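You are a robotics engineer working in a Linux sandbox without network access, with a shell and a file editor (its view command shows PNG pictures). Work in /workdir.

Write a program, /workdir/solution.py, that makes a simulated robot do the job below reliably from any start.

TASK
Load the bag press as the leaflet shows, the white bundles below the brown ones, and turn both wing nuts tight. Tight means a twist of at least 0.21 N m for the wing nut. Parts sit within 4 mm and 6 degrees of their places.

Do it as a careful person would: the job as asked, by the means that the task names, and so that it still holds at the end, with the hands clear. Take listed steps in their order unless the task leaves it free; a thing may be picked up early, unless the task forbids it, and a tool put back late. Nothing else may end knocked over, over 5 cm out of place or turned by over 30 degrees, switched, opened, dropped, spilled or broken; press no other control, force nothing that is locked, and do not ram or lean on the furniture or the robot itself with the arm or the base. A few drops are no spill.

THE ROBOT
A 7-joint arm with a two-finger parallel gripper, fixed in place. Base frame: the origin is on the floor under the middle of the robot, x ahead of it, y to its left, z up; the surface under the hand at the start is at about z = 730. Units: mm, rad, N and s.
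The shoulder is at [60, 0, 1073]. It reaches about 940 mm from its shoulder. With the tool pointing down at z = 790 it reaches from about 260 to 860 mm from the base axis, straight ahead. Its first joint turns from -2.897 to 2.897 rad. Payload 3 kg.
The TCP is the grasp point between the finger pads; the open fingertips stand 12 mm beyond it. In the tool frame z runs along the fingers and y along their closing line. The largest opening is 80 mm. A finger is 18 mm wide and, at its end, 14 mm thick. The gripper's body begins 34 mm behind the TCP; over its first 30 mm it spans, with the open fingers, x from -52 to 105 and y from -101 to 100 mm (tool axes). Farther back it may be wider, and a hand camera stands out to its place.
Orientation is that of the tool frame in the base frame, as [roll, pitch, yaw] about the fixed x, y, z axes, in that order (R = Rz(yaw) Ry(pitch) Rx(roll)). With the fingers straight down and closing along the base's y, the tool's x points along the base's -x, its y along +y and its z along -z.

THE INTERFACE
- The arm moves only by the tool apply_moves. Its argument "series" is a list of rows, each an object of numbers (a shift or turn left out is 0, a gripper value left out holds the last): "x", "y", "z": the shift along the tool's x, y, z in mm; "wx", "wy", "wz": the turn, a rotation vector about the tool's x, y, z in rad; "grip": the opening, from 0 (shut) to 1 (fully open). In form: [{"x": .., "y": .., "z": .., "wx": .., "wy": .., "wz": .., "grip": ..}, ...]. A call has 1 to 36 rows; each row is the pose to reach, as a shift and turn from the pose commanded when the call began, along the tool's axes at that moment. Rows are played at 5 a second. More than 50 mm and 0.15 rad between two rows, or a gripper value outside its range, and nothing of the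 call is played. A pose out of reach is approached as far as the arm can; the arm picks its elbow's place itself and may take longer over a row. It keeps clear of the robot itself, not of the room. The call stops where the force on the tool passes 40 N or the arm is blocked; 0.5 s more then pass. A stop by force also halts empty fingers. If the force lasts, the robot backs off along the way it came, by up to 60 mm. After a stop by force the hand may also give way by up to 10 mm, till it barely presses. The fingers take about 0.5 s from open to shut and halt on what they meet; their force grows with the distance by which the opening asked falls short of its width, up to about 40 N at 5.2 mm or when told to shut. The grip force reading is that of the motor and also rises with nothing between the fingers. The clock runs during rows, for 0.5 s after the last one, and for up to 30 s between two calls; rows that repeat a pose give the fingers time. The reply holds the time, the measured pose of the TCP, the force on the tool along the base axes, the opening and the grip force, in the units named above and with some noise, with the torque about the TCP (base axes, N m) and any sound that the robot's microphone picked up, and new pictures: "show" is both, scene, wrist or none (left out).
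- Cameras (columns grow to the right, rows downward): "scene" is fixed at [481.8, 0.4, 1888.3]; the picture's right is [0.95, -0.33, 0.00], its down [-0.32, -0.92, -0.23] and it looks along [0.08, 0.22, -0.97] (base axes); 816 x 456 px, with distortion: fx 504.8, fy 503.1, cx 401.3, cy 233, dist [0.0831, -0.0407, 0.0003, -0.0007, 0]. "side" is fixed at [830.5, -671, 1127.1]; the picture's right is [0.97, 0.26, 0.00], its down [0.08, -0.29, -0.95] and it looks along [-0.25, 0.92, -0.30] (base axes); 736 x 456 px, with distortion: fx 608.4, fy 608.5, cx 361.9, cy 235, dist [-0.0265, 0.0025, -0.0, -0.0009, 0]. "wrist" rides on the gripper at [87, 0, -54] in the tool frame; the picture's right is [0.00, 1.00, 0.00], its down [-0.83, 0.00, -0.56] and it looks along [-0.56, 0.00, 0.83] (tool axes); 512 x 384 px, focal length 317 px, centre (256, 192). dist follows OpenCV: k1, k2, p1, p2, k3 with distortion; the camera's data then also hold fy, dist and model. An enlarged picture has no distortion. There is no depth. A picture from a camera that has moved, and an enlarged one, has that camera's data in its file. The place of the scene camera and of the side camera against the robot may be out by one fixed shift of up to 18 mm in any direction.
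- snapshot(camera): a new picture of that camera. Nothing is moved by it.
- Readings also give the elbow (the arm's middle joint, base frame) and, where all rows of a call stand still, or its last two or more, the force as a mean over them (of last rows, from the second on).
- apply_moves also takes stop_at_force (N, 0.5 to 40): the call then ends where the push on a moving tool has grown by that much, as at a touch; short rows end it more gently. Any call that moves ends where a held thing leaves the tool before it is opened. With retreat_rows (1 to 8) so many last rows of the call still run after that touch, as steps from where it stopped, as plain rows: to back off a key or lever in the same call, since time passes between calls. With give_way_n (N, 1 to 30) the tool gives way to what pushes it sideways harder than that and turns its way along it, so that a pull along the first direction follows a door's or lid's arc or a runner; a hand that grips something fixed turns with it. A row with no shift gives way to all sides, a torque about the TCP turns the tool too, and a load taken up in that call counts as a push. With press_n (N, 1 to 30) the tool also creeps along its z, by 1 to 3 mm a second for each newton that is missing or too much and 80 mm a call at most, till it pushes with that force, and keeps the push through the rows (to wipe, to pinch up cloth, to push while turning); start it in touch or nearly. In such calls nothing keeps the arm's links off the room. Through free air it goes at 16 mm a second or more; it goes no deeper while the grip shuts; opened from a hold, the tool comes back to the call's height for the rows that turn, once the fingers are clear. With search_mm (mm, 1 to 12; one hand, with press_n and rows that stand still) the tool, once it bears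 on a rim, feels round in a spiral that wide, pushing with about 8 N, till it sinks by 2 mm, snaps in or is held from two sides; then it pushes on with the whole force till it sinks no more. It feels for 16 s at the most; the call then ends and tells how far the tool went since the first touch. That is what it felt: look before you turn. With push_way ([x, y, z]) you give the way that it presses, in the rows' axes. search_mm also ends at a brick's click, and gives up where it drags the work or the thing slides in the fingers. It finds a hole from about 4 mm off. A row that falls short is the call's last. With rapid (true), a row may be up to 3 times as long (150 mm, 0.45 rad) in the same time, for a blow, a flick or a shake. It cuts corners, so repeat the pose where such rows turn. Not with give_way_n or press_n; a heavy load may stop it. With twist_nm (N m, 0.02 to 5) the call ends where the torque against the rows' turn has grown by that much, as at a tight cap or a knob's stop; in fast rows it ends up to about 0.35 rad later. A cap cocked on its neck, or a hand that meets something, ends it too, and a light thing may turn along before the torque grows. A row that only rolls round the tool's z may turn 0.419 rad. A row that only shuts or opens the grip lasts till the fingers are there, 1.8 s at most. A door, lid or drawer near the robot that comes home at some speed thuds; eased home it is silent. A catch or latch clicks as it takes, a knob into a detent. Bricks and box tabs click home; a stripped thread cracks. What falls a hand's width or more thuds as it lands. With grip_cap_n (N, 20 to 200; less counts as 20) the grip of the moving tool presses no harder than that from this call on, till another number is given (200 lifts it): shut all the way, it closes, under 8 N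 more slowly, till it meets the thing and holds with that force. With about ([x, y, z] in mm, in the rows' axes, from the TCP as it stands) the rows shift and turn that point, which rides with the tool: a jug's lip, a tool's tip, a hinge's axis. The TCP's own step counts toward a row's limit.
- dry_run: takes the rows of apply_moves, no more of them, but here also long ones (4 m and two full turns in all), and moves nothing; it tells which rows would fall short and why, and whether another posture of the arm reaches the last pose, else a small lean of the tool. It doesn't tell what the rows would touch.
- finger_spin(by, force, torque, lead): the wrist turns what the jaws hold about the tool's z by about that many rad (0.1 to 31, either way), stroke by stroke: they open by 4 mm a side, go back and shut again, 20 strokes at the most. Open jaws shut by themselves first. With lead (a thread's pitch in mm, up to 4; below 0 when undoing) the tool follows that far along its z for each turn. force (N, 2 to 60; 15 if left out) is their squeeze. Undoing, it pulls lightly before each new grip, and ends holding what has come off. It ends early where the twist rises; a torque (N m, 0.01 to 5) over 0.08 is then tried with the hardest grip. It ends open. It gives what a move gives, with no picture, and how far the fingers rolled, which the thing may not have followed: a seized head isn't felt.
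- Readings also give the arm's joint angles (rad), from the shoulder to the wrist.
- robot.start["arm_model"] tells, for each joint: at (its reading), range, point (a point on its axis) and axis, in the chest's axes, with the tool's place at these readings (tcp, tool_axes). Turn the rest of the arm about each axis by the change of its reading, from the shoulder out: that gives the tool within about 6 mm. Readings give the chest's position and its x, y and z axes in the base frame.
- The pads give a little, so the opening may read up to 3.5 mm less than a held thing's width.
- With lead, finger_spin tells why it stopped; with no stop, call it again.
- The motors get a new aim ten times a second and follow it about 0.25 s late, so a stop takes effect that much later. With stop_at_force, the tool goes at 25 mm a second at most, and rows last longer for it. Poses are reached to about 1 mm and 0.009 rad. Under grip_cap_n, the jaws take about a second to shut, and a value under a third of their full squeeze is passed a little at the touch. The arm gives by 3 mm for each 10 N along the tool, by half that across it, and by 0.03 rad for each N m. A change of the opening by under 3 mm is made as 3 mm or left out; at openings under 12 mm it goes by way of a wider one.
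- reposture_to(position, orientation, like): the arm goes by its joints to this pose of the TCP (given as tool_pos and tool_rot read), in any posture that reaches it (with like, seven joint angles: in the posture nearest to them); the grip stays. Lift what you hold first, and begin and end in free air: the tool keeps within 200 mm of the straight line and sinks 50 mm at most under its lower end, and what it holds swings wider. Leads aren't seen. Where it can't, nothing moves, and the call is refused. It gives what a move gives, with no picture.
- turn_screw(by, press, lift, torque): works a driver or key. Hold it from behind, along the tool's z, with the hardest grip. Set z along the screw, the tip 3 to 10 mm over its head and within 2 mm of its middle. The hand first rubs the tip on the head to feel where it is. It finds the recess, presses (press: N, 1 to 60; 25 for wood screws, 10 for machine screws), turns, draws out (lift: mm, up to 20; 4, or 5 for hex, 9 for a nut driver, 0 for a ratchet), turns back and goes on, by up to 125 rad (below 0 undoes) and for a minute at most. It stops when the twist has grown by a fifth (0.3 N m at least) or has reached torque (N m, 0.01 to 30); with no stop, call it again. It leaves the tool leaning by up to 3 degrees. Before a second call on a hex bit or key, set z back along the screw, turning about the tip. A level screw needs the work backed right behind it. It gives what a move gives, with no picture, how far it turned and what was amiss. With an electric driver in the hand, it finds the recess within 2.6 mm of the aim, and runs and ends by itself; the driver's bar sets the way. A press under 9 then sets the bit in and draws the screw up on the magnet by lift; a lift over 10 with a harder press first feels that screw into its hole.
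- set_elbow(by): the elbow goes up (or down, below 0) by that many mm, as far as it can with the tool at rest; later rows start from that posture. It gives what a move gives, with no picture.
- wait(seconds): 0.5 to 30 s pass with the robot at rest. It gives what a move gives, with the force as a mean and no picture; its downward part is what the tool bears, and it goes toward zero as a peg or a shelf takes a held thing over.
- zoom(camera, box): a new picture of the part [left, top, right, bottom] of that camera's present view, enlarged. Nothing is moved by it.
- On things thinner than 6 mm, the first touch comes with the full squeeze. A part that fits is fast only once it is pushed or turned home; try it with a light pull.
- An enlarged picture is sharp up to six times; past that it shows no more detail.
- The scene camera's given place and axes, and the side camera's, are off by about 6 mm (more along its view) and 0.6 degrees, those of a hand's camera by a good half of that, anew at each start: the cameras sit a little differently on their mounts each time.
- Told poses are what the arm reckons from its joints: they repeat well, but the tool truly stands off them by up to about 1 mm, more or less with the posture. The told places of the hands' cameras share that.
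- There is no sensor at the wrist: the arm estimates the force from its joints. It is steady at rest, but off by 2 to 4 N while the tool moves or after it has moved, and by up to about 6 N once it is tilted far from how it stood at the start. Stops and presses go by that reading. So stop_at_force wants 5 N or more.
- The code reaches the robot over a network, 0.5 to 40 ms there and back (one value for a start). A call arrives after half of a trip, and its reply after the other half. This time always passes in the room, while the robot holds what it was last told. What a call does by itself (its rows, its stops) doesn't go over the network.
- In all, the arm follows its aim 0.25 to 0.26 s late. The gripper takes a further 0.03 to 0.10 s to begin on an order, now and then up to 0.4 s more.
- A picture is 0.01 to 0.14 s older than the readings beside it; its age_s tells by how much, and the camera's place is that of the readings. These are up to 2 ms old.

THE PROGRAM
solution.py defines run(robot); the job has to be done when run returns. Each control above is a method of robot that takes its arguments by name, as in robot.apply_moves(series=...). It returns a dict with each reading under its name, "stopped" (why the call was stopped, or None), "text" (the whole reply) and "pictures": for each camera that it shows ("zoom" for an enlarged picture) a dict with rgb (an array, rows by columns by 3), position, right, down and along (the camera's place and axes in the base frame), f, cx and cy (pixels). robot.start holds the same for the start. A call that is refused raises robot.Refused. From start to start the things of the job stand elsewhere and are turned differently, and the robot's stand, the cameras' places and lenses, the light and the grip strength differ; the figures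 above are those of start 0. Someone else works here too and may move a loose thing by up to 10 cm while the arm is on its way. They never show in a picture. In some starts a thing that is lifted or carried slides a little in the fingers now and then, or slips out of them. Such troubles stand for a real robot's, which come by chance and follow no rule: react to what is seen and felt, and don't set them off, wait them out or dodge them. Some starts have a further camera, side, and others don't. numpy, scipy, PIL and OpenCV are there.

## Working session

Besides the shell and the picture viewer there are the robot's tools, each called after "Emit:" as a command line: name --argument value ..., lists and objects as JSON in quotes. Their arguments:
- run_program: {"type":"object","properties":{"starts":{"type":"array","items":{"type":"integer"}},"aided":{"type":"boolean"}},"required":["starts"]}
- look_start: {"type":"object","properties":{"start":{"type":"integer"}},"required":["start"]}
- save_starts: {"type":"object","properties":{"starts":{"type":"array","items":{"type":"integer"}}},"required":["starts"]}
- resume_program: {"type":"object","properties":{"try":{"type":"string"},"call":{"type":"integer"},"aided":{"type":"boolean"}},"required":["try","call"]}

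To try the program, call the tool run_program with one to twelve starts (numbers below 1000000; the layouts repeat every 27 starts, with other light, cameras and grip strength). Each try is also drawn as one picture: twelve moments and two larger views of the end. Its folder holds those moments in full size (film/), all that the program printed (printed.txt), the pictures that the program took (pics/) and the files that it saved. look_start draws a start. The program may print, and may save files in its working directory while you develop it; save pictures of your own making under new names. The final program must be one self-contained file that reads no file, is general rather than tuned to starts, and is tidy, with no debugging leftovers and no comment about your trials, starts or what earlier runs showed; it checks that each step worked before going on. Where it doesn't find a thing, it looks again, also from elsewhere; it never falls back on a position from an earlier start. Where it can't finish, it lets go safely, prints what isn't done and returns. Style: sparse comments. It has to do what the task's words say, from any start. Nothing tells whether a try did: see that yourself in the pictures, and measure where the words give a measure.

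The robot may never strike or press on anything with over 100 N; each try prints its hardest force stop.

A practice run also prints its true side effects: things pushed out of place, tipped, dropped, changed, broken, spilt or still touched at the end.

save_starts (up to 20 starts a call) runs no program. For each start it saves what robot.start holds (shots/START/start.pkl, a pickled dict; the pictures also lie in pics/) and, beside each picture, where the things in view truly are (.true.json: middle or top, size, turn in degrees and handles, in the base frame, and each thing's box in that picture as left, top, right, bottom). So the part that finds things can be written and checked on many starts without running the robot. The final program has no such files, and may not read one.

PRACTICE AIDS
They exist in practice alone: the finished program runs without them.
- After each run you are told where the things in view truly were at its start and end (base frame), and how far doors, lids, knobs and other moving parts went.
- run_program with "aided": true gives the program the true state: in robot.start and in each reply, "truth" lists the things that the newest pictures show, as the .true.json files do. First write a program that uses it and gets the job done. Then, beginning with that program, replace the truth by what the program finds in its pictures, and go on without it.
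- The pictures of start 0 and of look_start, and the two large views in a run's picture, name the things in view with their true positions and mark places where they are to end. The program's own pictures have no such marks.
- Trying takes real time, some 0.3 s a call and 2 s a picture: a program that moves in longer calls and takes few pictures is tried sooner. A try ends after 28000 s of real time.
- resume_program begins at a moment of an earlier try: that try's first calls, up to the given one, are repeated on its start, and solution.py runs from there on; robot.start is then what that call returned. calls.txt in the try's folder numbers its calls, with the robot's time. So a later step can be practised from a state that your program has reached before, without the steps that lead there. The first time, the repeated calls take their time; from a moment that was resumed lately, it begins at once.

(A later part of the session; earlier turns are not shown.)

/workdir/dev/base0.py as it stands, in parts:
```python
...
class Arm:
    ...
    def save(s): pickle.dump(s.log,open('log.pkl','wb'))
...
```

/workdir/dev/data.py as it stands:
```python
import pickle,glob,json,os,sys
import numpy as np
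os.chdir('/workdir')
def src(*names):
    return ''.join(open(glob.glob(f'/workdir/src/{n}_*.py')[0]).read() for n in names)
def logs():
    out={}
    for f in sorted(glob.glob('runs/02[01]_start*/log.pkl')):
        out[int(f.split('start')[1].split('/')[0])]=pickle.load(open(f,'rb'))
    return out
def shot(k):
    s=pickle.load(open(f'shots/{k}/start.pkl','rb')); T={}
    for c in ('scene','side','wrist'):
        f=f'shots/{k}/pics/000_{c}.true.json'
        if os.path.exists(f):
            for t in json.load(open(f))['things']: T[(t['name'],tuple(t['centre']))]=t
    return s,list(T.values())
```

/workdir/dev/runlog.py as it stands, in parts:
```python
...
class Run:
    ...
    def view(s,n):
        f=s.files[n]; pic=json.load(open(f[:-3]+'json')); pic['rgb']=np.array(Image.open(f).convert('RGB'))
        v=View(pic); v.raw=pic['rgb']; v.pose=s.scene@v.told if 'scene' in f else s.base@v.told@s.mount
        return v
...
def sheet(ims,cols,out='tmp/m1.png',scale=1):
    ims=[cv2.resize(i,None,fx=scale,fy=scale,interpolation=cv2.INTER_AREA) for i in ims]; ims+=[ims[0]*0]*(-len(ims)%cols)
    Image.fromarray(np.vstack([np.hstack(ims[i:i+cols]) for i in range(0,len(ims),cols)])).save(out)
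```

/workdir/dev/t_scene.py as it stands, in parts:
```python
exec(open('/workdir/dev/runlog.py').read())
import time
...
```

```bash
cd /workdir; dev/lg 041_start1001 | sed -n '425,546p' | grep -v -E '^\. (fit_|grey)' | cut -c1-200
```

```text
fit <0.8 -0.0 -0.0 -0.1/-0.7/-0.0> 0.48
> take nut<223.2 657.4 730.0 2.2>0.55 G<223.2 657.4 749.0 h2.2/0.0>62 #547
= lower 749.00 8 -> True <223.1 657.2 749.2 h2.4/0.0> F [0.6, 0.1, 0.3] T -0.01 op 62.10 
= grip 0 -> 49.50 <223.1 657.2 749.2 h2.4/0.0> F [0.3, -0.1, 0.0] T -0.01 op 49.50 
> hold_over [<380.2 541.2 872.1 56.8>] 3 #549
STOP #551 stopped in row 8: the held thing left the tool; the commanded pose is now the measured one
key heard thud
!! hold_over stopped in row 8: the held thing left the tool; the commanded pose is now the measured one
> recover #551
= grip 80 -> 80.10 <365.1 556.1 924.8 h50.9/0.0> F [0.4, -1.1, -0.2] T 0.07 op 80.10 
. best_fit [<385.1 543.6 863.7 66.4> 0.22]
= nut_on 1
> put_nut 1 #554
. best_fit [<381.0 534.5 868.2 50.4> 0.23]
= nut_on 1
> start_nut 1 #556
= stud_tip 1 5.53 -> [380.3, 541.1, 872.1]
> stand_nut #558
= slabs_in . [365.0, 556.1, 730.0] -> []
= look_around [365.0, 556.1, 730.0] metal<606.8 32.4 730.0 0.0>0.18 metal<417.2 738.2 730.0 0.0>0.19 metal<341.2 582.4 730.0 0.0>0.32
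> measure_metal metal<341.2 582.4 730.0 0.0>0.32 #562
= identify . metal<341.2 582.4 730.0 0.0>0.32 -> nut<340.1 579.9 731.1 41.5/1.8/-1.0>0.57
< measure_metal nut<340.5 581.0 730.0 42.2>0.53
> measure_metal metal<417.2 738.2 730.0 0.0>0.19 #568
= identify . metal<417.2 738.2 730.0 0.0>0.19
> measure_metal metal<606.8 32.4 730.0 0.0>0.18 #571
= identify . metal<606.8 32.4 730.0 0.0>0.18
= read_scene . leaflet<632.8 656.4 730.0 -46.0>0.99 rest<290.6 738.9 730.0 137.7>0.64 metal<340.8 580.4 730.0 0.0>0.25 metal<602.8 34.4 730.0 0.0>0.20
> measure_metal metal<340.8 580.4 730.0 0.0>0.25 #578
= identify . metal<340.8 580.4 730.0 0.0>0.25 -> nut<339.9 579.9 730.9 41.5/1.8/-0.9>0.57
< measure_metal nut<340.3 581.0 730.0 41.8>0.54
> measure_metal metal<602.8 34.4 730.0 0.0>0.20 #586
= identify . metal<602.8 34.4 730.0 0.0>0.20
= slabs_in . [678.3, -48.5, 730.0] -> []
= look_around [678.3, -48.5, 730.0] metal<674.5 -106.0 730.0 0.0>0.28
> measure_metal metal<674.5 -106.0 730.0 0.0>0.28 #592
= identify . metal<674.5 -106.0 730.0 0.0>0.28 -> nut<689.2 -148.6 740.3 117.1/73.1/71.2>0.50
= slabs_in . [429.7, 153.2, 730.0] -> []
= look_around [429.7, 153.2, 730.0] metal<601.0 -58.1 730.0 0.0>0.68 metal<526.0 -24.3 730.0 0.0>0.64 metal<514.7 33.2 730.0 0.0>0.57 metal<628.5 -75.6 730.0 0.0>0.44 met
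> measure_metal metal<514.7 33.2 730.0 0.0>0.57 #599
= identify . metal<514.7 33.2 730.0 0.0>0.57
> measure_metal metal<291.0 255.7 730.0 0.0>0.35 #602
= identify . metal<291.0 255.7 730.0 0.0>0.35
> measure_metal metal<331.0 216.9 730.0 0.0>0.25 #605
= identify . metal<331.0 216.9 730.0 0.0>0.25
> measure_metal metal<601.0 -58.1 730.0 0.0>0.68 #607
= identify . metal<601.0 -58.1 730.0 0.0>0.68
> measure_metal metal<526.0 -24.3 730.0 0.0>0.64 #610
= identify . metal<526.0 -24.3 730.0 0.0>0.64
> measure_metal metal<628.5 -75.6 730.0 0.0>0.44 #612
= identify . metal<628.5 -75.6 730.0 0.0>0.44
> measure_metal metal<557.2 -34.3 730.0 0.0>0.22 #614
= identify . metal<557.2 -34.3 730.0 0.0>0.22
> measure_metal metal<498.5 -6.8 730.0 0.0>0.26 #616
= identify . metal<498.5 -6.8 730.0 0.0>0.26
= slabs_in . [633.0, 237.4, 730.0] -> []
= look_around [633.0, 237.4, 730.0]
= slabs_in . [319.9, 304.2, 730.0] -> []
= look_around [319.9, 304.2, 730.0] metal<134.9 405.5 730.0 0.0>0.56
> measure_metal metal<134.9 405.5 730.0 0.0>0.56 #624
= identify . metal<134.9 405.5 730.0 0.0>0.56
= look_around [462.8, 471.5, 730.0]
= slabs_in . [153.5, 389.0, 730.0] -> []
= look_around [153.5, 389.0, 730.0] metal<246.0 305.2 730.0 0.0>0.27 metal<61.0 475.2 730.0 0.0>0.20
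> measure_metal metal<246.0 305.2 730.0 0.0>0.27 #629
= identify . metal<246.0 305.2 730.0 0.0>0.27
> measure_metal metal<61.0 475.2 730.0 0.0>0.20 #631
= identify . metal<61.0 475.2 730.0 0.0>0.20
= slabs_in . [204.8, 602.9, 730.0] -> [rest<290.9 738.4 730.0 137.8>0.60]
= look_around [204.8, 602.9, 730.0]
= slabs_in . [-84.7, 602.8, 730.0] -> []
= look_around [-84.7, 602.8, 730.0] metal<-79.7 589.1 730.0 0.0>0.22
> measure_metal metal<-79.7 589.1 730.0 0.0>0.22 #639
= identify . metal<-79.7 589.1 730.0 0.0>0.22 -> nut<-84.8 578.5 739.5 115.8/66.7/69.3>0.45
= look_around [459.1, 467.3, 730.1] 0
= look_around [459.1, 467.3, 730.1] 1.57
= look_around [459.1, 467.3, 730.1] -1.57
= read_scene . leaflet<630.8 658.4 730.0 -46.0>0.99 rest<290.7 738.8 730.0 137.7>0.64 metal<340.8 580.4 730.0 0.0>0.25 metal<604.8 34.4 730.0 0.0>0.22
!! stand_nut no nut is to be found within reach
> recover #647
```

View /workdir/runs/041_start1001/film/11_1356s.png

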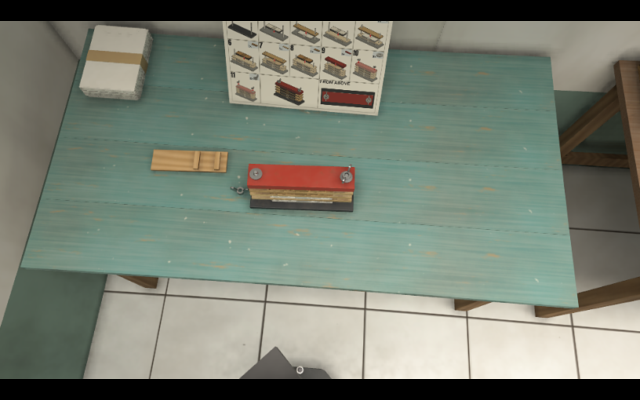

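```bash
cd /workdir; dev/lg 041_start1002 | grep -n -E '!!|put_nut|put_washer' | head -30; n=$(dev/lg 041_start1002 | grep -n 'nut slipped' | head -1 | cut -d: -f1); dev/lg 041_start1002 | sed -n "$((n-16)),$((n+45))p" | grep -v -E '^\. (fit_|grey)' | cut -c1-200
```

```text
146:!! hold_over stopped in row 8: the held thing left the tool; the commanded pose is now the measured one
251:> put_washer -1 #334
277:> put_washer 1 #368
301:!! put_washer the washer doesn't go down
310:> put_washer 1 #404
337:> put_nut -1 #438
359:!! take the grip missed the nut
364:> put_nut -1 #466
387:!! check the nut isn't where it was
392:> put_nut -1 #492
438:!! set_down the nut slipped out
443:> put_nut -1 #539
579:> put_nut 1 #700
697:!! stand_nut no nut is to be found within reach
702:> put_nut 1 #809
835:!! stand_nut no nut is to be found within reach
840:> put_nut 1 #933
977:!! stand_nut no nut is to be found within reach
> measure_metal nut<213.7 627.8 744.5 -175.3/63.7/-174.7>1.00 #519
= identify . nut<213.7 627.8 744.5 -175.3/63.7/-174.7>1.00 -> nut<214.1 627.8 745.4 -176.6/62.7/-175.7>0.67
< measure_metal nut<214.3 628.3 743.9 -177.2/62.7/-176.4>0.76
> raise_nut nut<214.3 628.3 743.9 -177.2/62.7/-176.4>0.76 G<231.1 628.0 745.0 h178.8/10.0>62 #525
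> pick nut<214.3 628.3 743.9 -177.2/62.7/-176.4>0.76 G<231.1 628.0 745.0 h178.8/10.0>62 #525
= settle <231.1 628.0 777.0 h178.8/10.0> <231.3 628.4 776.9 h178.8/10.0>
> check nut<214.3 628.3 743.9 -177.2/62.7/-176.4>0.76 #529
fit <-0.8 -0.2 -2.3 1.3/0.2/0.4> 0.74
> take nut<214.3 628.3 743.9 -177.2/62.7/-176.4>0.76 G<231.1 628.0 745.0 h178.8/10.0>62 #530
= lower 744.98 8 -> True <230.9 628.6 744.7 h178.8/10.0> F [-1.3, 0.0, 0.7] T 0.32 op 62.10 
= grip 0 -> 48.90 <231.1 629.1 745.0 h178.8/10.0> F [-1.1, 0.1, -0.1] T 0.23 op 48.90 
> set_down <230.5 627.2 748.1 h-165.0/-19.3> #532
STOP #533 stopped in row 3: the held thing left the tool; the commanded pose is now the measured one
!! set_down the nut slipped out
> recover #533
= grip 80 -> 79.40 <230.8 628.1 925.2 h178.7/10.0> F [-1.2, 0.2, -0.1] T 0.17 op 79.40 
. best_fit [<485.1 346.2 864.2 71.5> 0.23]
= nut_on -1
> put_nut -1 #539
. best_fit [<485.6 345.8 863.7 72.6> 0.21]
= nut_on -1
> start_nut -1 #541
= stud_tip -1 5.56 -> [486.1, 351.2, 872.0]
> stand_nut #543
= slabs_in . [231.1, 628.3, 730.0] -> [rest<304.8 701.7 730.0 133.2>0.69]
= look_around [231.1, 628.3, 730.0] metal<355.7 784.8 730.0 0.0>0.18 metal<439.9 742.4 730.0 0.0>0.18 metal<412.4 793.6 730.0 0.0>0.17 metal<517.6 796.5 730.0 0.0>0.54 me
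> measure_metal metal<244.8 632.0 730.0 0.0>0.46 #546
= identify . metal<244.8 632.0 730.0 0.0>0.46 -> nut<235.2 630.6 745.3 -178.3/62.6/-175.5>0.66
< measure_metal nut<235.4 631.0 744.0 -178.8/62.7/-176.2>0.76
> raise_nut nut<235.4 631.0 744.0 -178.8/62.7/-176.2>0.76 G<252.3 630.1 745.0 h176.9/10.0>62 #551
> pick nut<235.4 631.0 744.0 -178.8/62.7/-176.2>0.76 G<252.3 630.1 745.0 h176.9/10.0>62 #551
= settle <252.3 630.1 777.0 h176.9/10.0> <252.3 629.8 777.3 h177.0/9.9>
> check nut<235.4 631.0 744.0 -178.8/62.7/-176.2>0.76 #556
fit <-0.6 -0.2 -2.3 1.8/0.3/-0.3> 0.74
> take nut<235.4 631.0 744.0 -178.8/62.7/-176.2>0.76 G<252.3 630.1 745.0 h176.9/10.0>62 #557
= lower 744.98 8 -> True <251.7 629.9 745.4 h177.0/9.9> F [-0.6, -0.1, 0.1] T 0.45 op 61.60 
= grip 0 -> 48.90 <251.7 629.8 745.3 h176.9/9.9> F [-0.2, 0.5, -0.3] T 0.49 op 48.90 
> set_down <230.8 627.1 748.1 h-165.0/-19.2> #559
= lower 748.08 7 16 -> True <231.4 626.6 748.6 h-165.3/-19.0> F [0.2, 0.3, -1.3] T 0.11 op 48.90 
= grip 62.90 -> 62.90 <231.5 626.7 749.5 h-165.3/-19.0> F [-0.7, 0.7, -1.0] T -0.07 op 62.90 
< set_down nut<218.3 623.3 740.4 -29.9/87.6/-44.7>1.00
< raise_nut nut<218.3 623.3 740.4 -29.9/87.6/-44.7>1.00
> measure_metal nut<218.3 623.3 740.4 -29.9/87.6/-44.7>1.00 #567
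= identify . nut<218.3 623.3 740.4 -29.9/87.6/-44.7>1.00 -> nut<223.3 624.6 745.5 -160.9/62.7/-176.1>0.62
< measure_metal nut<223.6 625.3 743.9 -161.3/62.7/-177.0>0.77
> raise_nut nut<223.6 625.3 743.9 -161.3/62.7/-177.0>0.77 G<239.9 629.7 745.0 h-164.7/10.0>62 #573
> pick nut<223.6 625.3 743.9 -161.3/62.7/-177.0>0.77 G<239.9 629.7 745.0 h-164.7/10.0>62 #573
= settle <239.9 629.7 777.0 h-164.7/10.0> <240.0 630.1 777.1 h-164.6/9.9>
> check nut<223.6 625.3 743.9 -161.3/62.7/-177.0>0.77 #577
fit <-0.7 -0.8 -2.1 1.4/0.2/0.6> 0.74
> take nut<223.6 625.3 743.9 -161.3/62.7/-177.0>0.77 G<239.9 629.7 745.0 h-164.7/10.0>62 #578
= lower 744.98 8 -> True <240.2 629.9 745.2 h-164.7/9.9> F [-0.3, 1.7, -0.3] T 0.39 op 61.80 
```

```bash
cd /workdir; f=$(ls runs/041_start1002/film/11_*); g=$(ls runs/041_start1008/film/11_*); python3 -c "
from PIL import Image
a=Image.open('$f');b=Image.open('$g');c=Image.new('RGB',(1280,400));c.paste(a,(0,0));c.paste(b,(640,0));c.save('tmp/m1.png')"
```

```text
(no output)
```

View /workdir/tmp/m1.png

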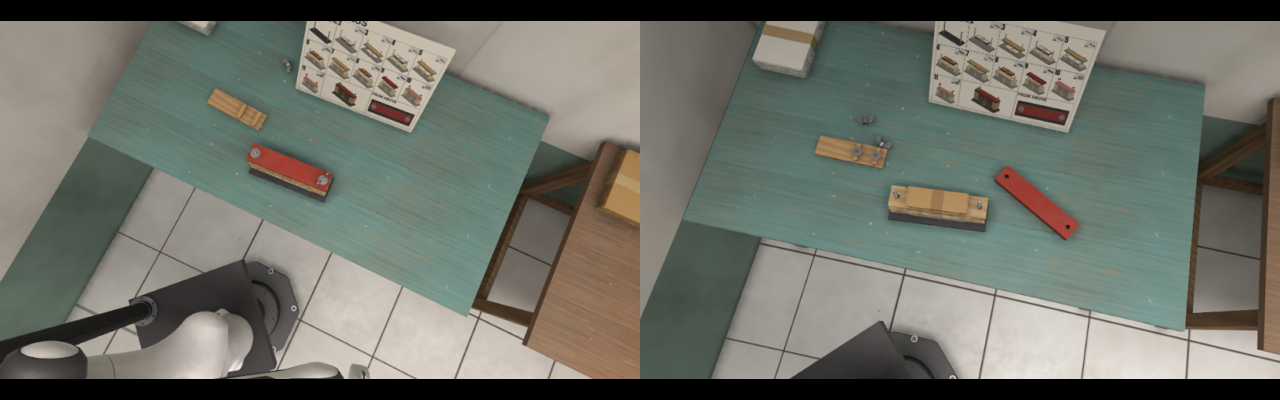

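```bash
cd /workdir; dev/lg 041_start1002 | sed -n "340,400p" | grep -v -E '^\. (fit_|grey)' | cut -c1-200;  dev/lg 041_start1002 | grep read_scene | head -2 | cut -c1-10; grep read_scene runs/041_start1002/log.txt | sed -n 2p | tr ' ' '\n' | tr '\n' ' ' | grep -o 'metal<[^>]*>[0-9.]*'; dev/lg 041_start1002 | sed -n "579,610p" | grep -v -E '^\. (fit_|grey)' | cut -c1-200
```

```text
> start_nut -1 #440
= stud_tip -1 5.56 -> [486.3, 351.6, 872.0]
> stand_nut #442
> measure_metal metal<381.2 803.6 730.0 0.0>0.55 #442
= identify . metal<381.2 803.6 730.0 0.0>0.55 -> nut<380.2 812.0 739.9 -161.1/80.5/-79.1>0.68
< measure_metal nut<380.6 812.9 739.0 -156.4/86.7/-73.9>0.74
> pick nut<380.6 812.9 739.0 -156.4/86.7/-73.9>0.74 G<382.1 802.0 746.5 h67.5/32.0>62 #448
= settle <382.1 802.0 778.5 h67.5/32.0> <382.0 802.5 778.4 h67.7/32.0>
> check nut<380.6 812.9 739.0 -156.4/86.7/-73.9>0.74 #456
fit <0.7 1.1 0.0 1.9/1.5/2.3> 0.82
> take nut<380.6 812.9 739.0 -156.4/86.7/-73.9>0.74 G<382.1 802.0 746.5 h67.5/32.0>62 #457
= lower 746.55 8 -> True <381.7 802.1 746.3 h67.7/32.0> F [-0.7, -1.9, 0.1] T 0.27 op 61.80 
STOP #459 stopped in row 2: the held thing left the tool; the commanded pose is now the measured one
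= grip 0 -> 0.00 <381.8 802.4 746.5 h67.7/32.0> F [-1.6, -1.4, -0.8] T 0.09 op 0.00 2: the held thing left the too
= grip 62 -> 62.10 <381.7 802.3 746.5 h67.7/32.0> F [-1.6, -1.5, -0.9] T 0.10 op 62.10 
!! take the grip missed the nut
> recover #460
= grip 80 -> 79.90 <381.4 802.0 925.0 h67.7/32.0> F [-0.8, -1.6, 0.3] T 0.19 op 79.90 
. best_fit [<486.3 345.4 868.0 94.0> 0.21]
= nut_on -1
> put_nut -1 #466
. best_fit [<485.7 345.6 864.6 72.6> 0.21]
= nut_on -1
> start_nut -1 #468
= stud_tip -1 5.56 -> [486.1, 351.6, 872.0]
> stand_nut #470
= slabs_in . [381.7, 802.3, 730.0] -> [rest<306.0 701.0 730.0 132.0>0.91]
= look_around [381.7, 802.3, 730.0] metal<355.7 784.8 730.0 0.0>0.18 metal<439.9 742.4 730.0 0.0>0.18 metal<412.4 793.6 730.0 0.0>0.17 metal<457.9 769.8 730.0 0.0>0.49 me
> measure_metal nut<380.6 812.9 739.0 -156.4/86.7/-73.9>0.74 #472
= identify . nut<380.6 812.9 739.0 -156.4/86.7/-73.9>0.74
> measure_metal metal<457.9 769.8 730.0 0.0>0.49 #474
= identify . metal<457.9 769.8 730.0 0.0>0.49 -> nut<468.0 767.0 739.6 -101.9/88.5/89.3>0.74
< measure_metal nut<468.2 767.6 739.0 -91.1/88.6/100.1>0.79
> pick nut<468.2 767.6 739.0 -91.1/88.6/100.1>0.79 G<453.7 762.6 746.3 h38.8/25.0>62 #479
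= settle <453.7 762.6 778.3 h38.8/25.0> <453.9 762.7 777.6 h39.0/24.9>
> check nut<468.2 767.6 739.0 -91.1/88.6/100.1>0.79 #486
fit <0.0 -0.0 -0.0 0.0/0.0/-0.0> 0.00
!! check the nut isn't where it was
> recover #487
= grip 80 -> 79.90 <454.4 762.4 925.3 h39.1/24.9> F [-0.3, -0.5, -0.8] T 0.21 op 79.90 
. best_fit [<486.2 345.0 867.5 53.0> 0.21]
= nut_on -1
> put_nut -1 #492
. best_fit [<486.3 345.6 867.8 53.8> 0.20]
= nut_on -1
> start_nut -1 #494
= stud_tip -1 5.56 -> [486.0, 351.5, 872.0]
> stand_nut #496
= slabs_in . [453.9, 762.7, 730.0] -> [rest<306.2 700.8 730.0 131.9>0.93]
= look_around [453.9, 762.7, 730.0] metal<355.7 784.8 730.0 0.0>0.18 metal<439.9 742.4 730.0 0.0>0.18 metal<412.4 793.6 730.0 0.0>0.17 metal<517.6 796.5 730.0 0.0>0.54 me
= read_sce
= read_sce
metal<381.3 800.0 730.0 0.0/0.0/0.0>0.47
metal<459.3 768.0 730.0 0.0/0.0/0.0>0.46
metal<321.3 684.0 730.0 0.0/0.0/0.0>0.23
metal<355.3 646.0 730.0 0.0/0.0/0.0>0.20
> put_nut 1 #700
. best_fit [<329.5 497.9 868.3 33.7> 0.26]
= nut_on 1
> start_nut 1 #702
= stud_tip 1 5.56 -> [323.9, 495.2, 872.0]
> stand_nut #704
> measure_metal metal<517.6 796.5 730.0 0.0>0.54 #704
= identify . metal<517.6 796.5 730.0 0.0>0.54 -> nut<529.1 794.7 744.4 -5.4/62.3/175.0>0.71
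< measure_metal nut<529.1 793.5 744.1 -7.3/63.1/173.9>0.64
> measure_metal metal<439.9 742.4 730.0 0.0>0.18 #710
= identify . metal<439.9 742.4 730.0 0.0>0.18
> measure_metal metal<355.7 784.8 730.0 0.0>0.18 #713
= identify . metal<355.7 784.8 730.0 0.0>0.18
> measure_metal metal<412.4 793.6 730.0 0.0>0.17 #715
= identify . metal<412.4 793.6 730.0 0.0>0.17
> measure_metal metal<507.6 765.2 730.0 0.0>0.23 #717
= identify . metal<507.6 765.2 730.0 0.0>0.23 -> nut<528.4 794.8 743.5 -5.6/63.0/174.8>0.67
< measure_metal nut<528.1 794.1 743.7 -7.5/64.0/174.1>0.68
= read_scene . leaflet<667.3 574.0 730.0 -41.5>0.99 rest<307.5 700.6 730.0 132.0>0.84 metal<517.3 792.0 730.0 0.0>0.50 metal<513.3 760.0 730.0 0.0>0.19
```

```bash
cd /workdir; n=$(dev/lg 041_start1008 | grep -n '!!' | head -1 | cut -d: -f1); dev/lg 041_start1008 | grep -n '!!' | cut -c1-110; 
```

```text
223:!! hold_over stopped in row 5: the held thing left the tool; the commanded pose is now the measured one
247:!! after_fall the brown bundle has been shifted
271:!! after_fall the brown bundle has been shifted
295:!! after_fall the brown bundle has been shifted
319:!! after_fall the brown bundle has been shifted
343:!! after_fall the brown bundle has been shifted
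420:!! lay_slab the beam can't be brought into reach
485:!! lay_slab the beam can't be brought into reach
550:!! lay_slab the beam can't be brought into reach
619:!! hold_over the beam slipped out
657:!! after_fall the brown bundle has been shifted
681:!! after_fall the brown bundle has been shifted
```

```bash
cd /workdir; sed -n '474,487p' runs/041_start1002/calls.txt | cut -c1-220; cat > tmp/t.py <<'E'
exec(open('dev/runlog.py').read())
r=Run('041_start1002')
ks=[k for k in r.files if 470<=k<=500]; print(ks)
ims=[cv2.resize(r.view(k).raw,(512,384)) for k in ks]
for im,k in zip(ims,ks): cv2.putText(im,str(k),(5,25),0,0.9,(255,255,0),2)
sheet(ims,4,scale=0.7)
E
python3 tmp/t.py
```

```text
474 691.1 s zoom
475 692.6 s apply_moves
476 692.6 s zoom
477 695.7 s apply_moves
478 696.6 s reposture_to
479 696.7 s zoom
480 700.8 s apply_moves
481 701.8 s reposture_to
482 703.4 s apply_moves
483 704.3 s apply_moves
484 705.2 s apply_moves
485 706.2 s apply_moves
486 707.1 s apply_moves
487 707.1 s zoom
[470, 472, 474, 476, 479, 487, 492, 494, 496, 498, 500]
```

View /workdir/tmp/m1.png

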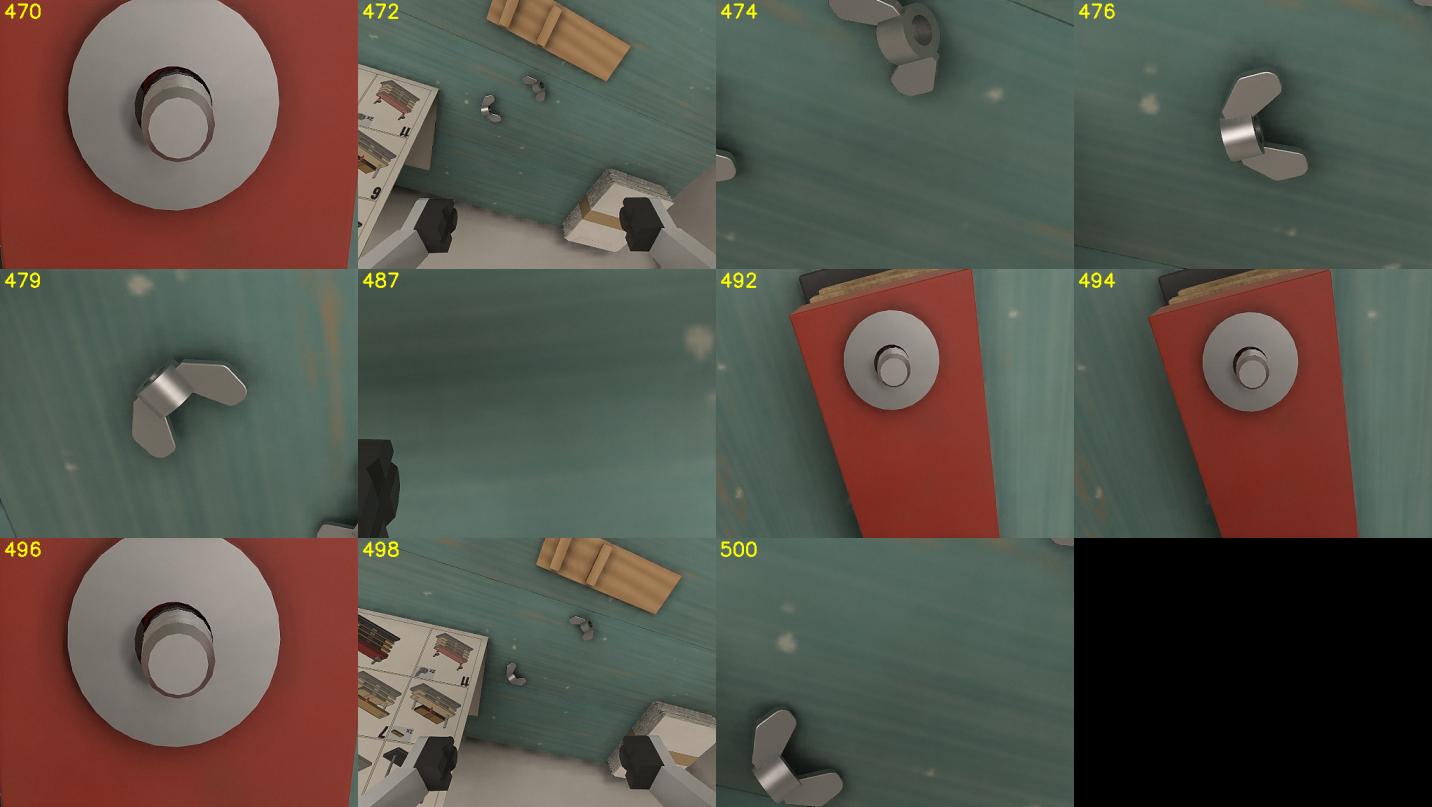

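```bash
cd /workdir; dev/lg 041_start1008 | sed -n "196,250p;345,425p" | grep -v -E '^\. (fit_|grey)|stud_tip|^= grip 80|^> recover' | cut -c1-190
```

```text
> hold_over [<448.9 385.3 822.1 140.1> <448.9 385.3 822.1 -39.9>] 4 #282
= settle <433.6 398.3 889.7 h-40.1/0.0> <433.6 398.2 890.1 h-40.1/0.0>
< hold_over <433.6 398.3 835.7 h-40.1/0.0>
= lower 833.67 8 -> False <433.6 399.3 837.5 h-40.2/0.4> F [-0.8, 1.0, 3.6] T -0.03 op 47.50 9: the force on the tool chang
= grip 68 -> 67.50 <433.7 399.4 836.4 h-40.1/0.4> F [0.2, 2.0, 0.7] T -0.09 op 67.50 
> slab_laid #291
= find_studs <448.9 385.3 730.1 140.0>
= top_slab brown bundle -> brown bundle<450.0 386.3 821.9 139.8>0.71
< slab_laid True
> lay_slab #298
> measure_slab beam<574.7 543.0 730.0 133.1>0.94 #298
= slabs_in . [574.7, 543.0, 730.0] -> [beam<573.7 542.3 730.0 133.3>0.83 rest<322.8 673.6 730.0 135.6>0.71]
< measure_slab beam<573.7 542.3 730.0 133.3>0.83
> pick beam<573.7 542.3 730.0 133.3>0.83 G<560.0 556.9 743.5 h-46.7/0.0>68 #300
= settle <560.0 556.9 785.5 h-46.7/0.0> <559.9 557.1 785.7 h-46.8/0.1>
> check beam<573.7 542.3 730.0 133.3>0.83 #302
fit <-0.1 -0.3 -0.7 0.0> 0.94
> take beam<573.7 542.3 730.0 133.3>0.83 G<560.0 556.9 743.5 h-46.7/0.0>68 #303
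= lower 743.50 8 -> True <560.1 557.1 743.4 h-46.8/0.1> F [-0.4, 0.8, -0.5] T 0.08 op 67.50 
= grip 0 -> 55.90 <560.0 557.0 743.5 h-46.8/0.0> F [-1.4, -0.1, 0.8] T 0.00 op 55.90 
> hold_over [<448.9 385.3 838.1 140.0> <448.9 385.3 838.1 -40.0>] 4 #305
STOP #307 stopped in row 5: the held thing left the tool; the commanded pose is now the measured one
key heard thud
!! hold_over stopped in row 5: the held thing left the tool; the commanded pose is now the measured one
> slab_laid #308
= find_studs <448.9 385.4 730.1 140.0>
= top_slab beam -> beam<473.3 363.9 838.0 138.0>0.24
< slab_laid False
> lay_slab #314
> after_fall #314
> clear_fallen beam [472.5, 413.4, 730.0] #314
> fallen_slab beam [472.5, 413.4, 730.0] #314
. find_fallen beam<511.1 457.7 729.7 136.6/0.4/1.9>0.69 beam<513.6 455.8 749.0 137.5/9.9/3.8>0.39 beam<501.2 460.3 760.7 -43.3/-0.2/85.2>0.37 beam<536.5 472.0 760.4 -43.6
> slab_laid #322
= find_studs <449.0 384.9 730.1 140.0>
= top_slab brown bundle -> brown bundle<448.5 387.4 821.9 139.7>0.70
< slab_laid False
!! after_fall the brown bundle has been shifted
> slab_laid #331
> slab_laid #428
= find_studs <448.9 385.1 730.1 140.0>
= top_slab brown bundle -> brown bundle<448.7 387.0 821.9 139.7>0.62
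< slab_laid True
> lay_slab #434
> after_fall #434
> clear_fallen brown bundle [448.9, 385.1, 730.0] #434
> fallen_slab brown bundle [448.9, 385.1, 730.0] #434
. find_fallen brown bundle<447.3 324.4 760.3 139.9/0.3/83.9>0.46 brown bundle<457.8 336.5 761.8 -40.1/-0.3/96.1>0.46 brown bundle<402.0 384.2 755.9 139.9/0.3/65.6>0.45 br
> slab_laid #443
= find_studs <448.6 384.9 730.1 140.0>
= top_slab brown bundle -> brown bundle<448.6 387.2 821.9 139.7>0.70
< slab_laid True
= slabs_in . [426.3, 403.5, 730.0] -> []
= look_around [426.3, 403.5, 730.0] metal<411.6 730.6 730.0 0.0>0.48 metal<437.6 618.6 730.0 0.0>0.18 metal<418.8 637.2 730.0 0.0>0.51 metal<386.3 622.2 730.0 0.0>0.35 me
> measure_slab beam<511.1 457.7 730.0 136.6>0.69 #453
= slabs_in . [511.1, 457.7, 730.0] -> [beam<512.0 457.5 730.0 136.8>0.82]
< measure_slab beam<512.0 457.5 730.0 136.8>0.82
= drag beam<512.0 457.5 730.0 136.8>0.82 -> [<512.0 457.5 764.0 h46.8/0.0> [[8.2, 8.7, 0.0] [16.4, 17.5, 0.0] [24.6, 26.2, 0.0] [32.9, 35.0, 0.0]]]
> drag beam<512.0 457.5 730.0 136.8>0.82 <512.0 457.5 764.0 h46.8/0.0> [[8.2, 8.7, 0.0] [16.4, 17.5, 0.0] [24.6, 26.2, 0.0] [32.9, 35.0, 0.0]] #455
= lower 756.96 6 29 -> False <511.5 458.0 764.2 h46.5/-0.0> F [-0.2, 1.5, -0.1] T 0.11 op 0.00 16: the force on the tool chan
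> measure_slab beam<514.7 461.3 730.0 136.8>0.82 #465
= slabs_in . [514.7, 461.3, 730.0] -> [beam<512.0 458.6 730.0 136.8>0.82 rest<336.3 661.1 730.0 135.0>0.82]
< measure_slab beam<512.0 458.6 730.0 136.8>0.82
= drag beam<512.0 458.6 730.0 136.8>0.82 -> [<512.0 458.6 764.0 h46.8/0.0> [[8.2, 8.7, 0.0] [16.4, 17.5, 0.0] [24.7, 26.2, 0.0] [32.9, 35.0, 0.0]]]
> drag beam<512.0 458.6 730.0 136.8>0.82 <512.0 458.6 764.0 h46.8/0.0> [[8.2, 8.7, 0.0] [16.4, 17.5, 0.0] [24.7, 26.2, 0.0] [32.9, 35.0, 0.0]] #468
= lower 756.96 6 29 -> False <512.2 458.7 764.4 h46.9/0.0> F [0.4, 1.1, 0.8] T 0.06 op 0.00 15: the force on the tool chan
> measure_slab beam<515.3 461.1 730.0 136.8>0.82 #475
= slabs_in . [515.3, 461.1, 730.0] -> [beam<512.2 459.0 730.0 136.7>0.85 rest<335.5 661.4 730.0 135.0>0.82]
< measure_slab beam<512.2 459.0 730.0 136.7>0.85
= drag beam<512.2 459.0 730.0 136.7>0.85 -> [<512.2 459.0 764.0 h46.7/0.0> [[8.2, 8.7, 0.0] [16.5, 17.5, 0.0] [24.7, 26.2, 0.0] [32.9, 34.9, 0.0]]]
> drag beam<512.2 459.0 730.0 136.7>0.85 <512.2 459.0 764.0 h46.7/0.0> [[8.2, 8.7, 0.0] [16.5, 17.5, 0.0] [24.7, 26.2, 0.0] [32.9, 34.9, 0.0]] #478
= lower 756.96 6 29 -> False <511.7 457.9 764.5 h46.7/-0.0> F [-1.3, 1.4, 0.9] T 0.04 op 0.00 15: the force on the tool chan
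> measure_slab beam<513.5 459.8 730.0 136.7>0.85 #485
= slabs_in . [513.5, 459.8, 730.0] -> [beam<513.0 459.5 730.0 136.7>0.83 rest<335.4 662.0 730.0 134.9>0.84]
< measure_slab beam<513.0 459.5 730.0 136.7>0.83
= drag beam<513.0 459.5 730.0 136.7>0.83 -> [<513.0 459.5 764.0 h46.7/0.0> [[8.2, 8.7, 0.0] [16.5, 17.5, 0.0] [24.7, 26.2, 0.0] [32.9, 34.9, 0.0]]]
> drag beam<513.0 459.5 730.0 136.7>0.83 <513.0 459.5 764.0 h46.7/0.0> [[8.2, 8.7, 0.0] [16.5, 17.5, 0.0] [24.7, 26.2, 0.0] [32.9, 34.9, 0.0]] #488
= lower 756.72 6 29 -> False <513.8 459.9 764.3 h46.8/0.1> F [-0.5, 1.9, 1.1] T 0.01 op 0.00 15: the force on the tool chan
> measure_slab beam<516.8 462.6 730.0 136.7>0.83 #495
= slabs_in . [516.8, 462.6, 730.0] -> [beam<513.4 460.7 730.0 136.8>0.84 rest<336.4 660.1 730.0 135.0>0.83]
< measure_slab beam<513.4 460.7 730.0 136.8>0.84
= drag beam<513.4 460.7 730.0 136.8>0.84 -> [<513.4 460.7 764.0 h46.8/0.0> [[8.2, 8.7, 0.0] [16.4, 17.5, 0.0] [24.7, 26.2, 0.0] [32.9, 35.0, 0.0]]]
> drag beam<513.4 460.7 730.0 136.8>0.84 <513.4 460.7 764.0 h46.8/0.0> [[8.2, 8.7, 0.0] [16.4, 17.5, 0.0] [24.7, 26.2, 0.0] [32.9, 35.0, 0.0]] #498
= lower 756.84 6 29 -> False <513.5 461.3 764.4 h47.1/-0.1> F [-0.1, 2.0, -0.4] T 0.07 op 0.00 15: the force on the tool chan
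> measure_slab beam<513.8 461.5 730.0 136.8>0.84 #505
= slabs_in . [513.8, 461.5, 730.0] -> [beam<513.9 460.4 730.0 136.8>0.83 rest<335.6 661.4 730.0 135.0>0.83]
< measure_slab beam<513.9 460.4 730.0 136.8>0.83
= drag beam<513.9 460.4 730.0 136.8>0.83 -> [<513.9 460.4 764.0 h46.8/0.0> [[8.2, 8.7, 0.0] [16.4, 17.5, 0.0] [24.7, 26.2, 0.0] [32.9, 35.0, 0.0]]]
> drag beam<513.9 460.4 730.0 136.8>0.83 <513.9 460.4 764.0 h46.8/0.0> [[8.2, 8.7, 0.0] [16.4, 17.5, 0.0] [24.7, 26.2, 0.0] [32.9, 35.0, 0.0]] #508
= lower 756.96 6 29 -> False <514.2 460.9 764.5 h47.1/0.5> F [0.1, 2.0, 1.1] T -0.09 op 0.00 15: the force on the tool chan
> measure_slab beam<516.9 463.4 730.0 136.8>0.83 #515
= slabs_in . [516.9, 463.4, 730.0] -> [beam<515.0 461.4 730.0 136.8>0.84 rest<336.2 660.8 730.0 135.0>0.82]
< measure_slab beam<515.0 461.4 730.0 136.8>0.84
= drag beam<515.0 461.4 730.0 136.8>0.84 -> [<515.0 461.4 764.0 h46.8/0.0> [[8.2, 8.7, 0.0] [16.4, 17.5, 0.0] [24.6, 26.2, 0.0] [32.9, 35.0, 0.0]]]
> drag beam<515.0 461.4 730.0 136.8>0.84 <515.0 461.4 764.0 h46.8/0.0> [[8.2, 8.7, 0.0] [16.4, 17.5, 0.0] [24.6, 26.2, 0.0] [32.9, 35.0, 0.0]] #518
= lower 757.08 6 29 -> False <515.1 462.7 764.4 h46.8/0.1> F [0.7, 1.4, 0.8] T 0.13 op 0.00 15: the force on the tool chan
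> measure_slab beam<516.2 463.5 730.0 136.8>0.84 #525
= slabs_in . [516.2, 463.5, 730.0] -> [beam<515.3 462.1 730.0 136.8>0.83 rest<336.0 661.3 730.0 135.0>0.82]
< measure_slab beam<515.3 462.1 730.0 136.8>0.83
= drag beam<515.3 462.1 730.0 136.8>0.83 -> [<515.3 462.1 764.0 h46.8/0.0> [[8.2, 8.7, 0.0] [16.4, 17.5, 0.0] [24.7, 26.2, 0.0] [32.9, 35.0, 0.0]]]
> drag beam<515.3 462.1 730.0 136.8>0.83 <515.3 462.1 764.0 h46.8/0.0> [[8.2, 8.7, 0.0] [16.4, 17.5, 0.0] [24.7, 26.2, 0.0] [32.9, 35.0, 0.0]] #528
= lower 756.60 6 29 -> False <515.2 462.5 764.4 h47.1/0.0> F [0.0, 0.8, -0.5] T 0.02 op 0.00 15: the force on the tool chan
> measure_slab beam<518.0 464.8 730.0 136.8>0.83 #535
= slabs_in . [518.0, 464.8, 730.0] -> [beam<516.2 462.5 730.0 136.8>0.83 rest<336.3 661.1 730.0 135.0>0.81]
< measure_slab beam<516.2 462.5 730.0 136.8>0.83
!! lay_slab the beam can't be brought into reach
> slab_laid #539
```

```bash
cd /workdir; for r in 1002 1003 1006 1010; do echo == $r; dev/lg 041_start$r | grep -B9 -A3 -E "doesn't go down" | grep -v -E '^\. (fit_|grey)|stud_tip|^= grip 80|^> recover|^> take|^fit|^> check' | cut -c1-190; done
```

```text
== 1002
= lower 756.00 8 -> True <355.8 644.9 756.2 h42.1/0.1> F [-1.0, -1.3, -0.6] T 0.25 op 39.70 
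= grip 0 -> 28.90 <355.8 644.9 756.3 h42.1/0.1> F [-1.1, -1.2, -0.4] T 0.26 op 28.90 
> hold_over [<323.7 495.1 860.0 0.0> <323.7 495.1 860.0 15.0> <323.7 495.1 860.0 30.0> <323.7 495.1 860.0 45.0> +20] 3 #387
= in_hand washer [-0.3, 0.3, 0.6] [-0.0, -0.1, 0.0] 0.95
= settle <323.5 495.2 885.9 h42.1/0.2> <323.8 495.5 886.0 h42.1/0.1>
< hold_over <323.5 495.2 870.9 h42.1/0.2>
= lower 871.85 8 -> False <324.0 495.1 881.9 h42.1/0.1> F [-0.9, 0.1, 0.0] T 0.15 op 28.90 4: the force on the tool chang
!! put_washer the washer doesn't go down
> set_down <356.0 645.4 756.0 h41.9/0.0> #393
= lower 756.00 7 16 -> True <356.6 645.6 756.5 h41.6/0.1> F [-0.6, 0.0, 2.6] T 0.19 op 28.60 
== 1003
= lower 758.80 8 -> True <245.5 588.6 758.9 h81.0/-0.1> F [-0.3, -0.8, 3.0] T 0.12 op 40.00 
= grip 0 -> 28.60 <245.5 588.6 758.9 h81.0/-0.1> F [-0.2, -0.7, 2.8] T 0.12 op 28.60 
> hold_over [<447.9 295.0 860.1 0.0> <447.9 295.0 860.1 15.0> <447.9 295.0 860.1 30.0> <447.9 295.0 860.1 45.0> +20] 3 #333
= in_hand washer [0.6, 0.0, 0.4] [0.1, -0.2, -0.0] 0.94
= settle <447.4 294.8 888.4 h36.0/0.0> <447.2 295.2 889.1 h35.9/0.4>
< hold_over <447.4 294.8 873.4 h36.0/0.0>
= lower 874.36 8 -> False <447.3 294.7 884.2 h35.9/0.4> F [0.2, -1.0, 0.4] T -0.11 op 28.60 3: the force on the tool chang
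!! put_washer the washer doesn't go down
> set_down <245.9 588.5 758.8 h81.1/0.0> #343
= lower 758.80 7 16 -> True <245.2 589.2 758.9 h81.4/0.2> F [-2.2, 0.3, 1.6] T 0.06 op 28.30 
== 1006
= lower 743.50 8 -> True <621.3 -465.7 743.9 h173.7/0.1> F [0.6, -1.6, 0.4] T 0.15 op 67.90 
= grip 0 -> 55.40 <621.4 -465.6 743.9 h173.7/-0.1> F [0.5, -1.0, 0.1] T 0.06 op 55.40 
> hold_over [<542.7 -52.6 786.1 97.4> <542.7 -52.6 786.1 -82.6>] 4 #241
= in_hand board [0.0, 0.0, 0.0] [0.0, 0.0, 0.0] 0.61
= settle <540.1 -32.2 890.0 h-82.6/-0.1> <540.6 -32.0 889.6 h-82.9/0.1>
< hold_over <540.1 -32.2 800.0 h-82.6/-0.1>
= lower 797.97 8 -> False <540.5 -32.6 803.2 h-82.8/0.2> F [-0.8, -0.5, 2.0] T 0.05 op 55.20 11: the force on the tool chan
!! lay_slab the board doesn't go down
> set_down <620.8 -465.4 743.5 h173.7/0.0> #252
= lower 743.50 7 16 -> False <620.7 -465.9 750.1 h173.4/-0.2> F [-0.2, -1.4, 0.5] T 0.03 op 55.20 9: the force on the tool chang
== 1010
= lower 743.50 8 -> True <811.3 -80.5 743.7 h87.2/0.1> F [-1.0, 0.2, 1.9] T 0.13 op 68.00 
= grip 0 -> 56.10 <811.2 -80.5 743.7 h87.2/0.1> F [-1.1, -0.6, 2.0] T 0.16 op 56.10 
> hold_over [<675.6 -27.7 838.0 84.4> <675.6 -27.7 838.0 -95.6>] 4 #461
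= in_hand beam [-0.0, -0.2, 1.5] [-0.0, -0.0, 0.1] 0.95
= settle <673.8 -47.6 891.2 h84.3/0.1> <673.7 -48.3 891.5 h84.1/-0.0>
< hold_over <673.8 -47.6 853.2 h84.3/0.1>
= lower 851.16 8 -> False <673.7 -48.5 886.0 h84.1/0.1> F [-0.3, -0.6, 1.2] T 0.11 op 56.10 1: the force on the tool chang
!! lay_slab the beam doesn't go down
> set_down <811.3 -80.5 743.5 h87.4/0.0> #470
= lower 743.50 7 16 -> True <811.5 -80.4 743.6 h87.5/-0.1> F [1.1, -1.0, -0.6] T 0.15 op 56.10 
```

```bash
cd /workdir; for r in runs/03[3-6]_* runs/041_*; do dev/lg $(basename $r) '!!' | sed 's/stopped in row [0-9]*:/stop/; s/;.*//' ; done | sort | uniq -c | sort -rn | head -40; ls -d runs/03[3-6]_* runs/041_* | wc -l; grep -l "held thing left\|slipped out" runs/03[3-6]_*/log.txt runs/041_*/log.txt | wc -l
```

```text
     22 !! stand_nut no nut is to be found within reach
     19 !! lay_slab the board doesn't go down
     13 !! hold_over stop the held thing left the tool
     12 !! lay_slab no brown bundle is to be found
     12 !! adjust the studs aren't to be seen
     11 !! find_studs the studs aren't to be seen
      8 !! get_bearings the press isn't to be found
      7 !! take the hand met something over the nut
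      7 !! set_down the nut slipped out
      7 !! check the board isn't where it was
      7 !! after_fall the brown bundle has been shifted
      6 !! hold_over the board slipped out
      5 !! set_down stop the held thing left the tool
      4 !! put_washer the washer doesn't go down
      4 !! check the white bundle isn't where it was
      3 !! take the nut slipped out
      3 !! take the grip missed the nut
      3 !! lay_slab the beam can't be brought into reach
      3 !! check the nut isn't where it was
      3 !! check the brown bundle isn't where it was
      2 !! take the hand met something over the white bundle
      2 !! take the hand met something over the board
      2 !! lay_slab the white bundle doesn't go down
      2 !! hold_over the washer slipped out
      2 !! hold_over the brown bundle slipped out
      2 !! check the beam isn't where it was
      1 !! take the white bundle slipped out
      1 !! take the washer slipped out
      1 !! take the board slipped out
      1 !! start_nut the nut doesn't take on the thread
      1 !! settle stop the held thing left the tool
      1 !! set_down the white bundle slipped out
      1 !! set_down something lies where the nut was to go
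      1 !! nut_on the arm fell short
      1 !! lay_slab the beam doesn't go down
      1 !! hold_over the nut slipped out
      1 !! hold_over the beam slipped out
      1 !! get_bearings the hand's camera couldn't be calibrated
48
20
```

```bash
cd /workdir; for r in 1006 1008; do echo == $r; grep -n -i -E "STOP #|40 N" runs/041_start$r/log.txt | cut -c1-200; done; tail -5 runs/041_start1006/printed.txt; dev/lg 041_start1006 | grep -A12 "board doesn't go down" | cut -c1-170;  dev/lg 041_start1006 | grep -B12 -A3 "STOP" | cut -c1-170
```

```text
== 1006
43:    STOP #48 stopped in row 4: the held thing left the tool; the commanded pose is now the measured one
579:    STOP #562 stopped in row 4: the held thing left the tool; the commanded pose is now the measured one
== 1008
224:    STOP #220 stopped in row 5: the force on the tool passed its limit at 40 N (the readings are from after the stop); the commanded pose is now the measured one
312:    STOP #307 stopped in row 5: the held thing left the tool; the commanded pose is now the measured one
901:    STOP #829 stopped in row 6: the held thing left the tool; the commanded pose is now the measured one
calls 913 troubles: hold_over row 4: the held thing left the tool | check the white bundle isn't where it was | lay_slab the board doesn't go down | hold_over the washer slipped out
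!! lay_slab the board doesn't go down
> recover #252
> set_down <620.8 -465.4 743.5 h173.7/0.0> #252
= lower 743.50 7 16 -> False <620.7 -465.9 750.1 h173.4/-0.2> F [-0.2, -1.4, 0.5] T 0.03 op 55.20 9: the force on the tool chang
= grip 69.20 -> 69.10 <620.8 -465.9 750.1 h173.4/-0.2> F [-0.2, -1.8, 0.2] T 0.07 op 69.10 
< set_down board<600.4 -463.5 736.2 173.4/0.1/0.2>1.00
= grip 80 -> 79.90 <620.7 -465.3 925.0 h173.4/-0.2> F [0.7, -1.6, -1.2] T 0.00 op 79.90 
> slab_laid #262
. fit_stud 0.92
= stud_tip -1 4.84 -> [556.7, -159.5, 872.1]
. fit_stud 0.92
= stud_tip 1 4.84 -> [528.6, 54.6, 872.1]
= find_studs <542.6 -52.5 730.1 97.5>
> lay_slab #37
> measure_slab white bundle<403.7 -45.6 730.0 95.9>0.93 #37
= slabs_in . [403.7, -45.6, 730.0] -> [white bundle<402.4 -45.6 730.0 96.0>0.75]
< measure_slab white bundle<402.4 -45.6 730.0 96.0>0.75
> pick white bundle<402.4 -45.6 730.0 96.0>0.75 G<404.4 -65.5 743.5 h96.0/0.0>68 #40
= settle <404.4 -65.5 785.5 h96.0/0.0> <404.9 -65.5 785.4 h95.9/0.1>
> check white bundle<402.4 -45.6 730.0 96.0>0.75 #43
fit <-0.2 -0.4 -0.2 0.5> 0.73
> take white bundle<402.4 -45.8 730.0 96.0>0.75 G<404.4 -65.5 743.5 h96.0/0.0>68 #44
= lower 743.50 8 -> True <405.0 -65.9 743.5 h95.9/0.1> F [-0.4, 0.6, 1.0] T 0.17 op 67.90 
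= grip 0 -> 48.20 <405.0 -65.9 743.6 h95.9/0.1> F [-0.2, 1.0, 0.3] T 0.10 op 48.20 
> hold_over [<542.7 -52.6 744.1 97.5> <542.7 -52.6 744.1 -82.5>] 4 #46
STOP #48 stopped in row 4: the held thing left the tool; the commanded pose is now the measured one
key heard thud
!! hold_over stopped in row 4: the held thing left the tool; the commanded pose is now the measured one
> recover #48
--
. fit_washer [<636.1 237.7 745.9 -0.0/0.0/-0.0> 0.91]
. greyness 1.00
= identify . metal<640.0 239.7 730.0 0.0>0.42 -> washer<636.1 237.7 745.9 -0.0/0.0/-0.0>0.91
< measure_metal washer<636.1 237.9 746.0 -0.0>0.90
> pick washer<636.1 237.9 746.0 -0.0>0.90 G<636.1 237.9 756.0 h-4.5/0.0>40 #555
= settle <636.1 237.9 788.0 h-4.5/0.0> <636.0 238.1 787.6 h-4.6/-0.0>
> check washer<636.1 237.9 746.0 -0.0>0.90 #558
fit <0.1 0.2 -0.1 -0.0/0.1/-0.0> 0.91
> take washer<636.1 237.9 746.0 -0.0>0.90 G<636.1 237.9 756.0 h-4.5/0.0>40 #559
= lower 756.00 8 -> True <636.1 238.2 755.7 h-4.6/-0.0> F [1.7, -1.8, 0.1] T 0.10 op 39.60 
= grip 0 -> 28.80 <636.1 238.2 755.9 h-4.6/-0.0> F [1.9, -1.9, 0.6] T 0.08 op 28.80 
> hold_over [<528.8 54.3 860.1 0.0> <528.8 54.3 860.1 15.0> <528.8 54.3 860.1 30.0> <528.8 54.3 860.1 45.0> +20] 3 #561
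STOP #562 stopped in row 4: the held thing left the tool; the commanded pose is now the measured one
!! hold_over the washer slipped out
> recover #562
= grip 80 -> 79.90 <635.6 237.7 925.1 h-4.6/-0.0> F [1.0, -1.0, -0.4] T -0.07 op 79.90 
```

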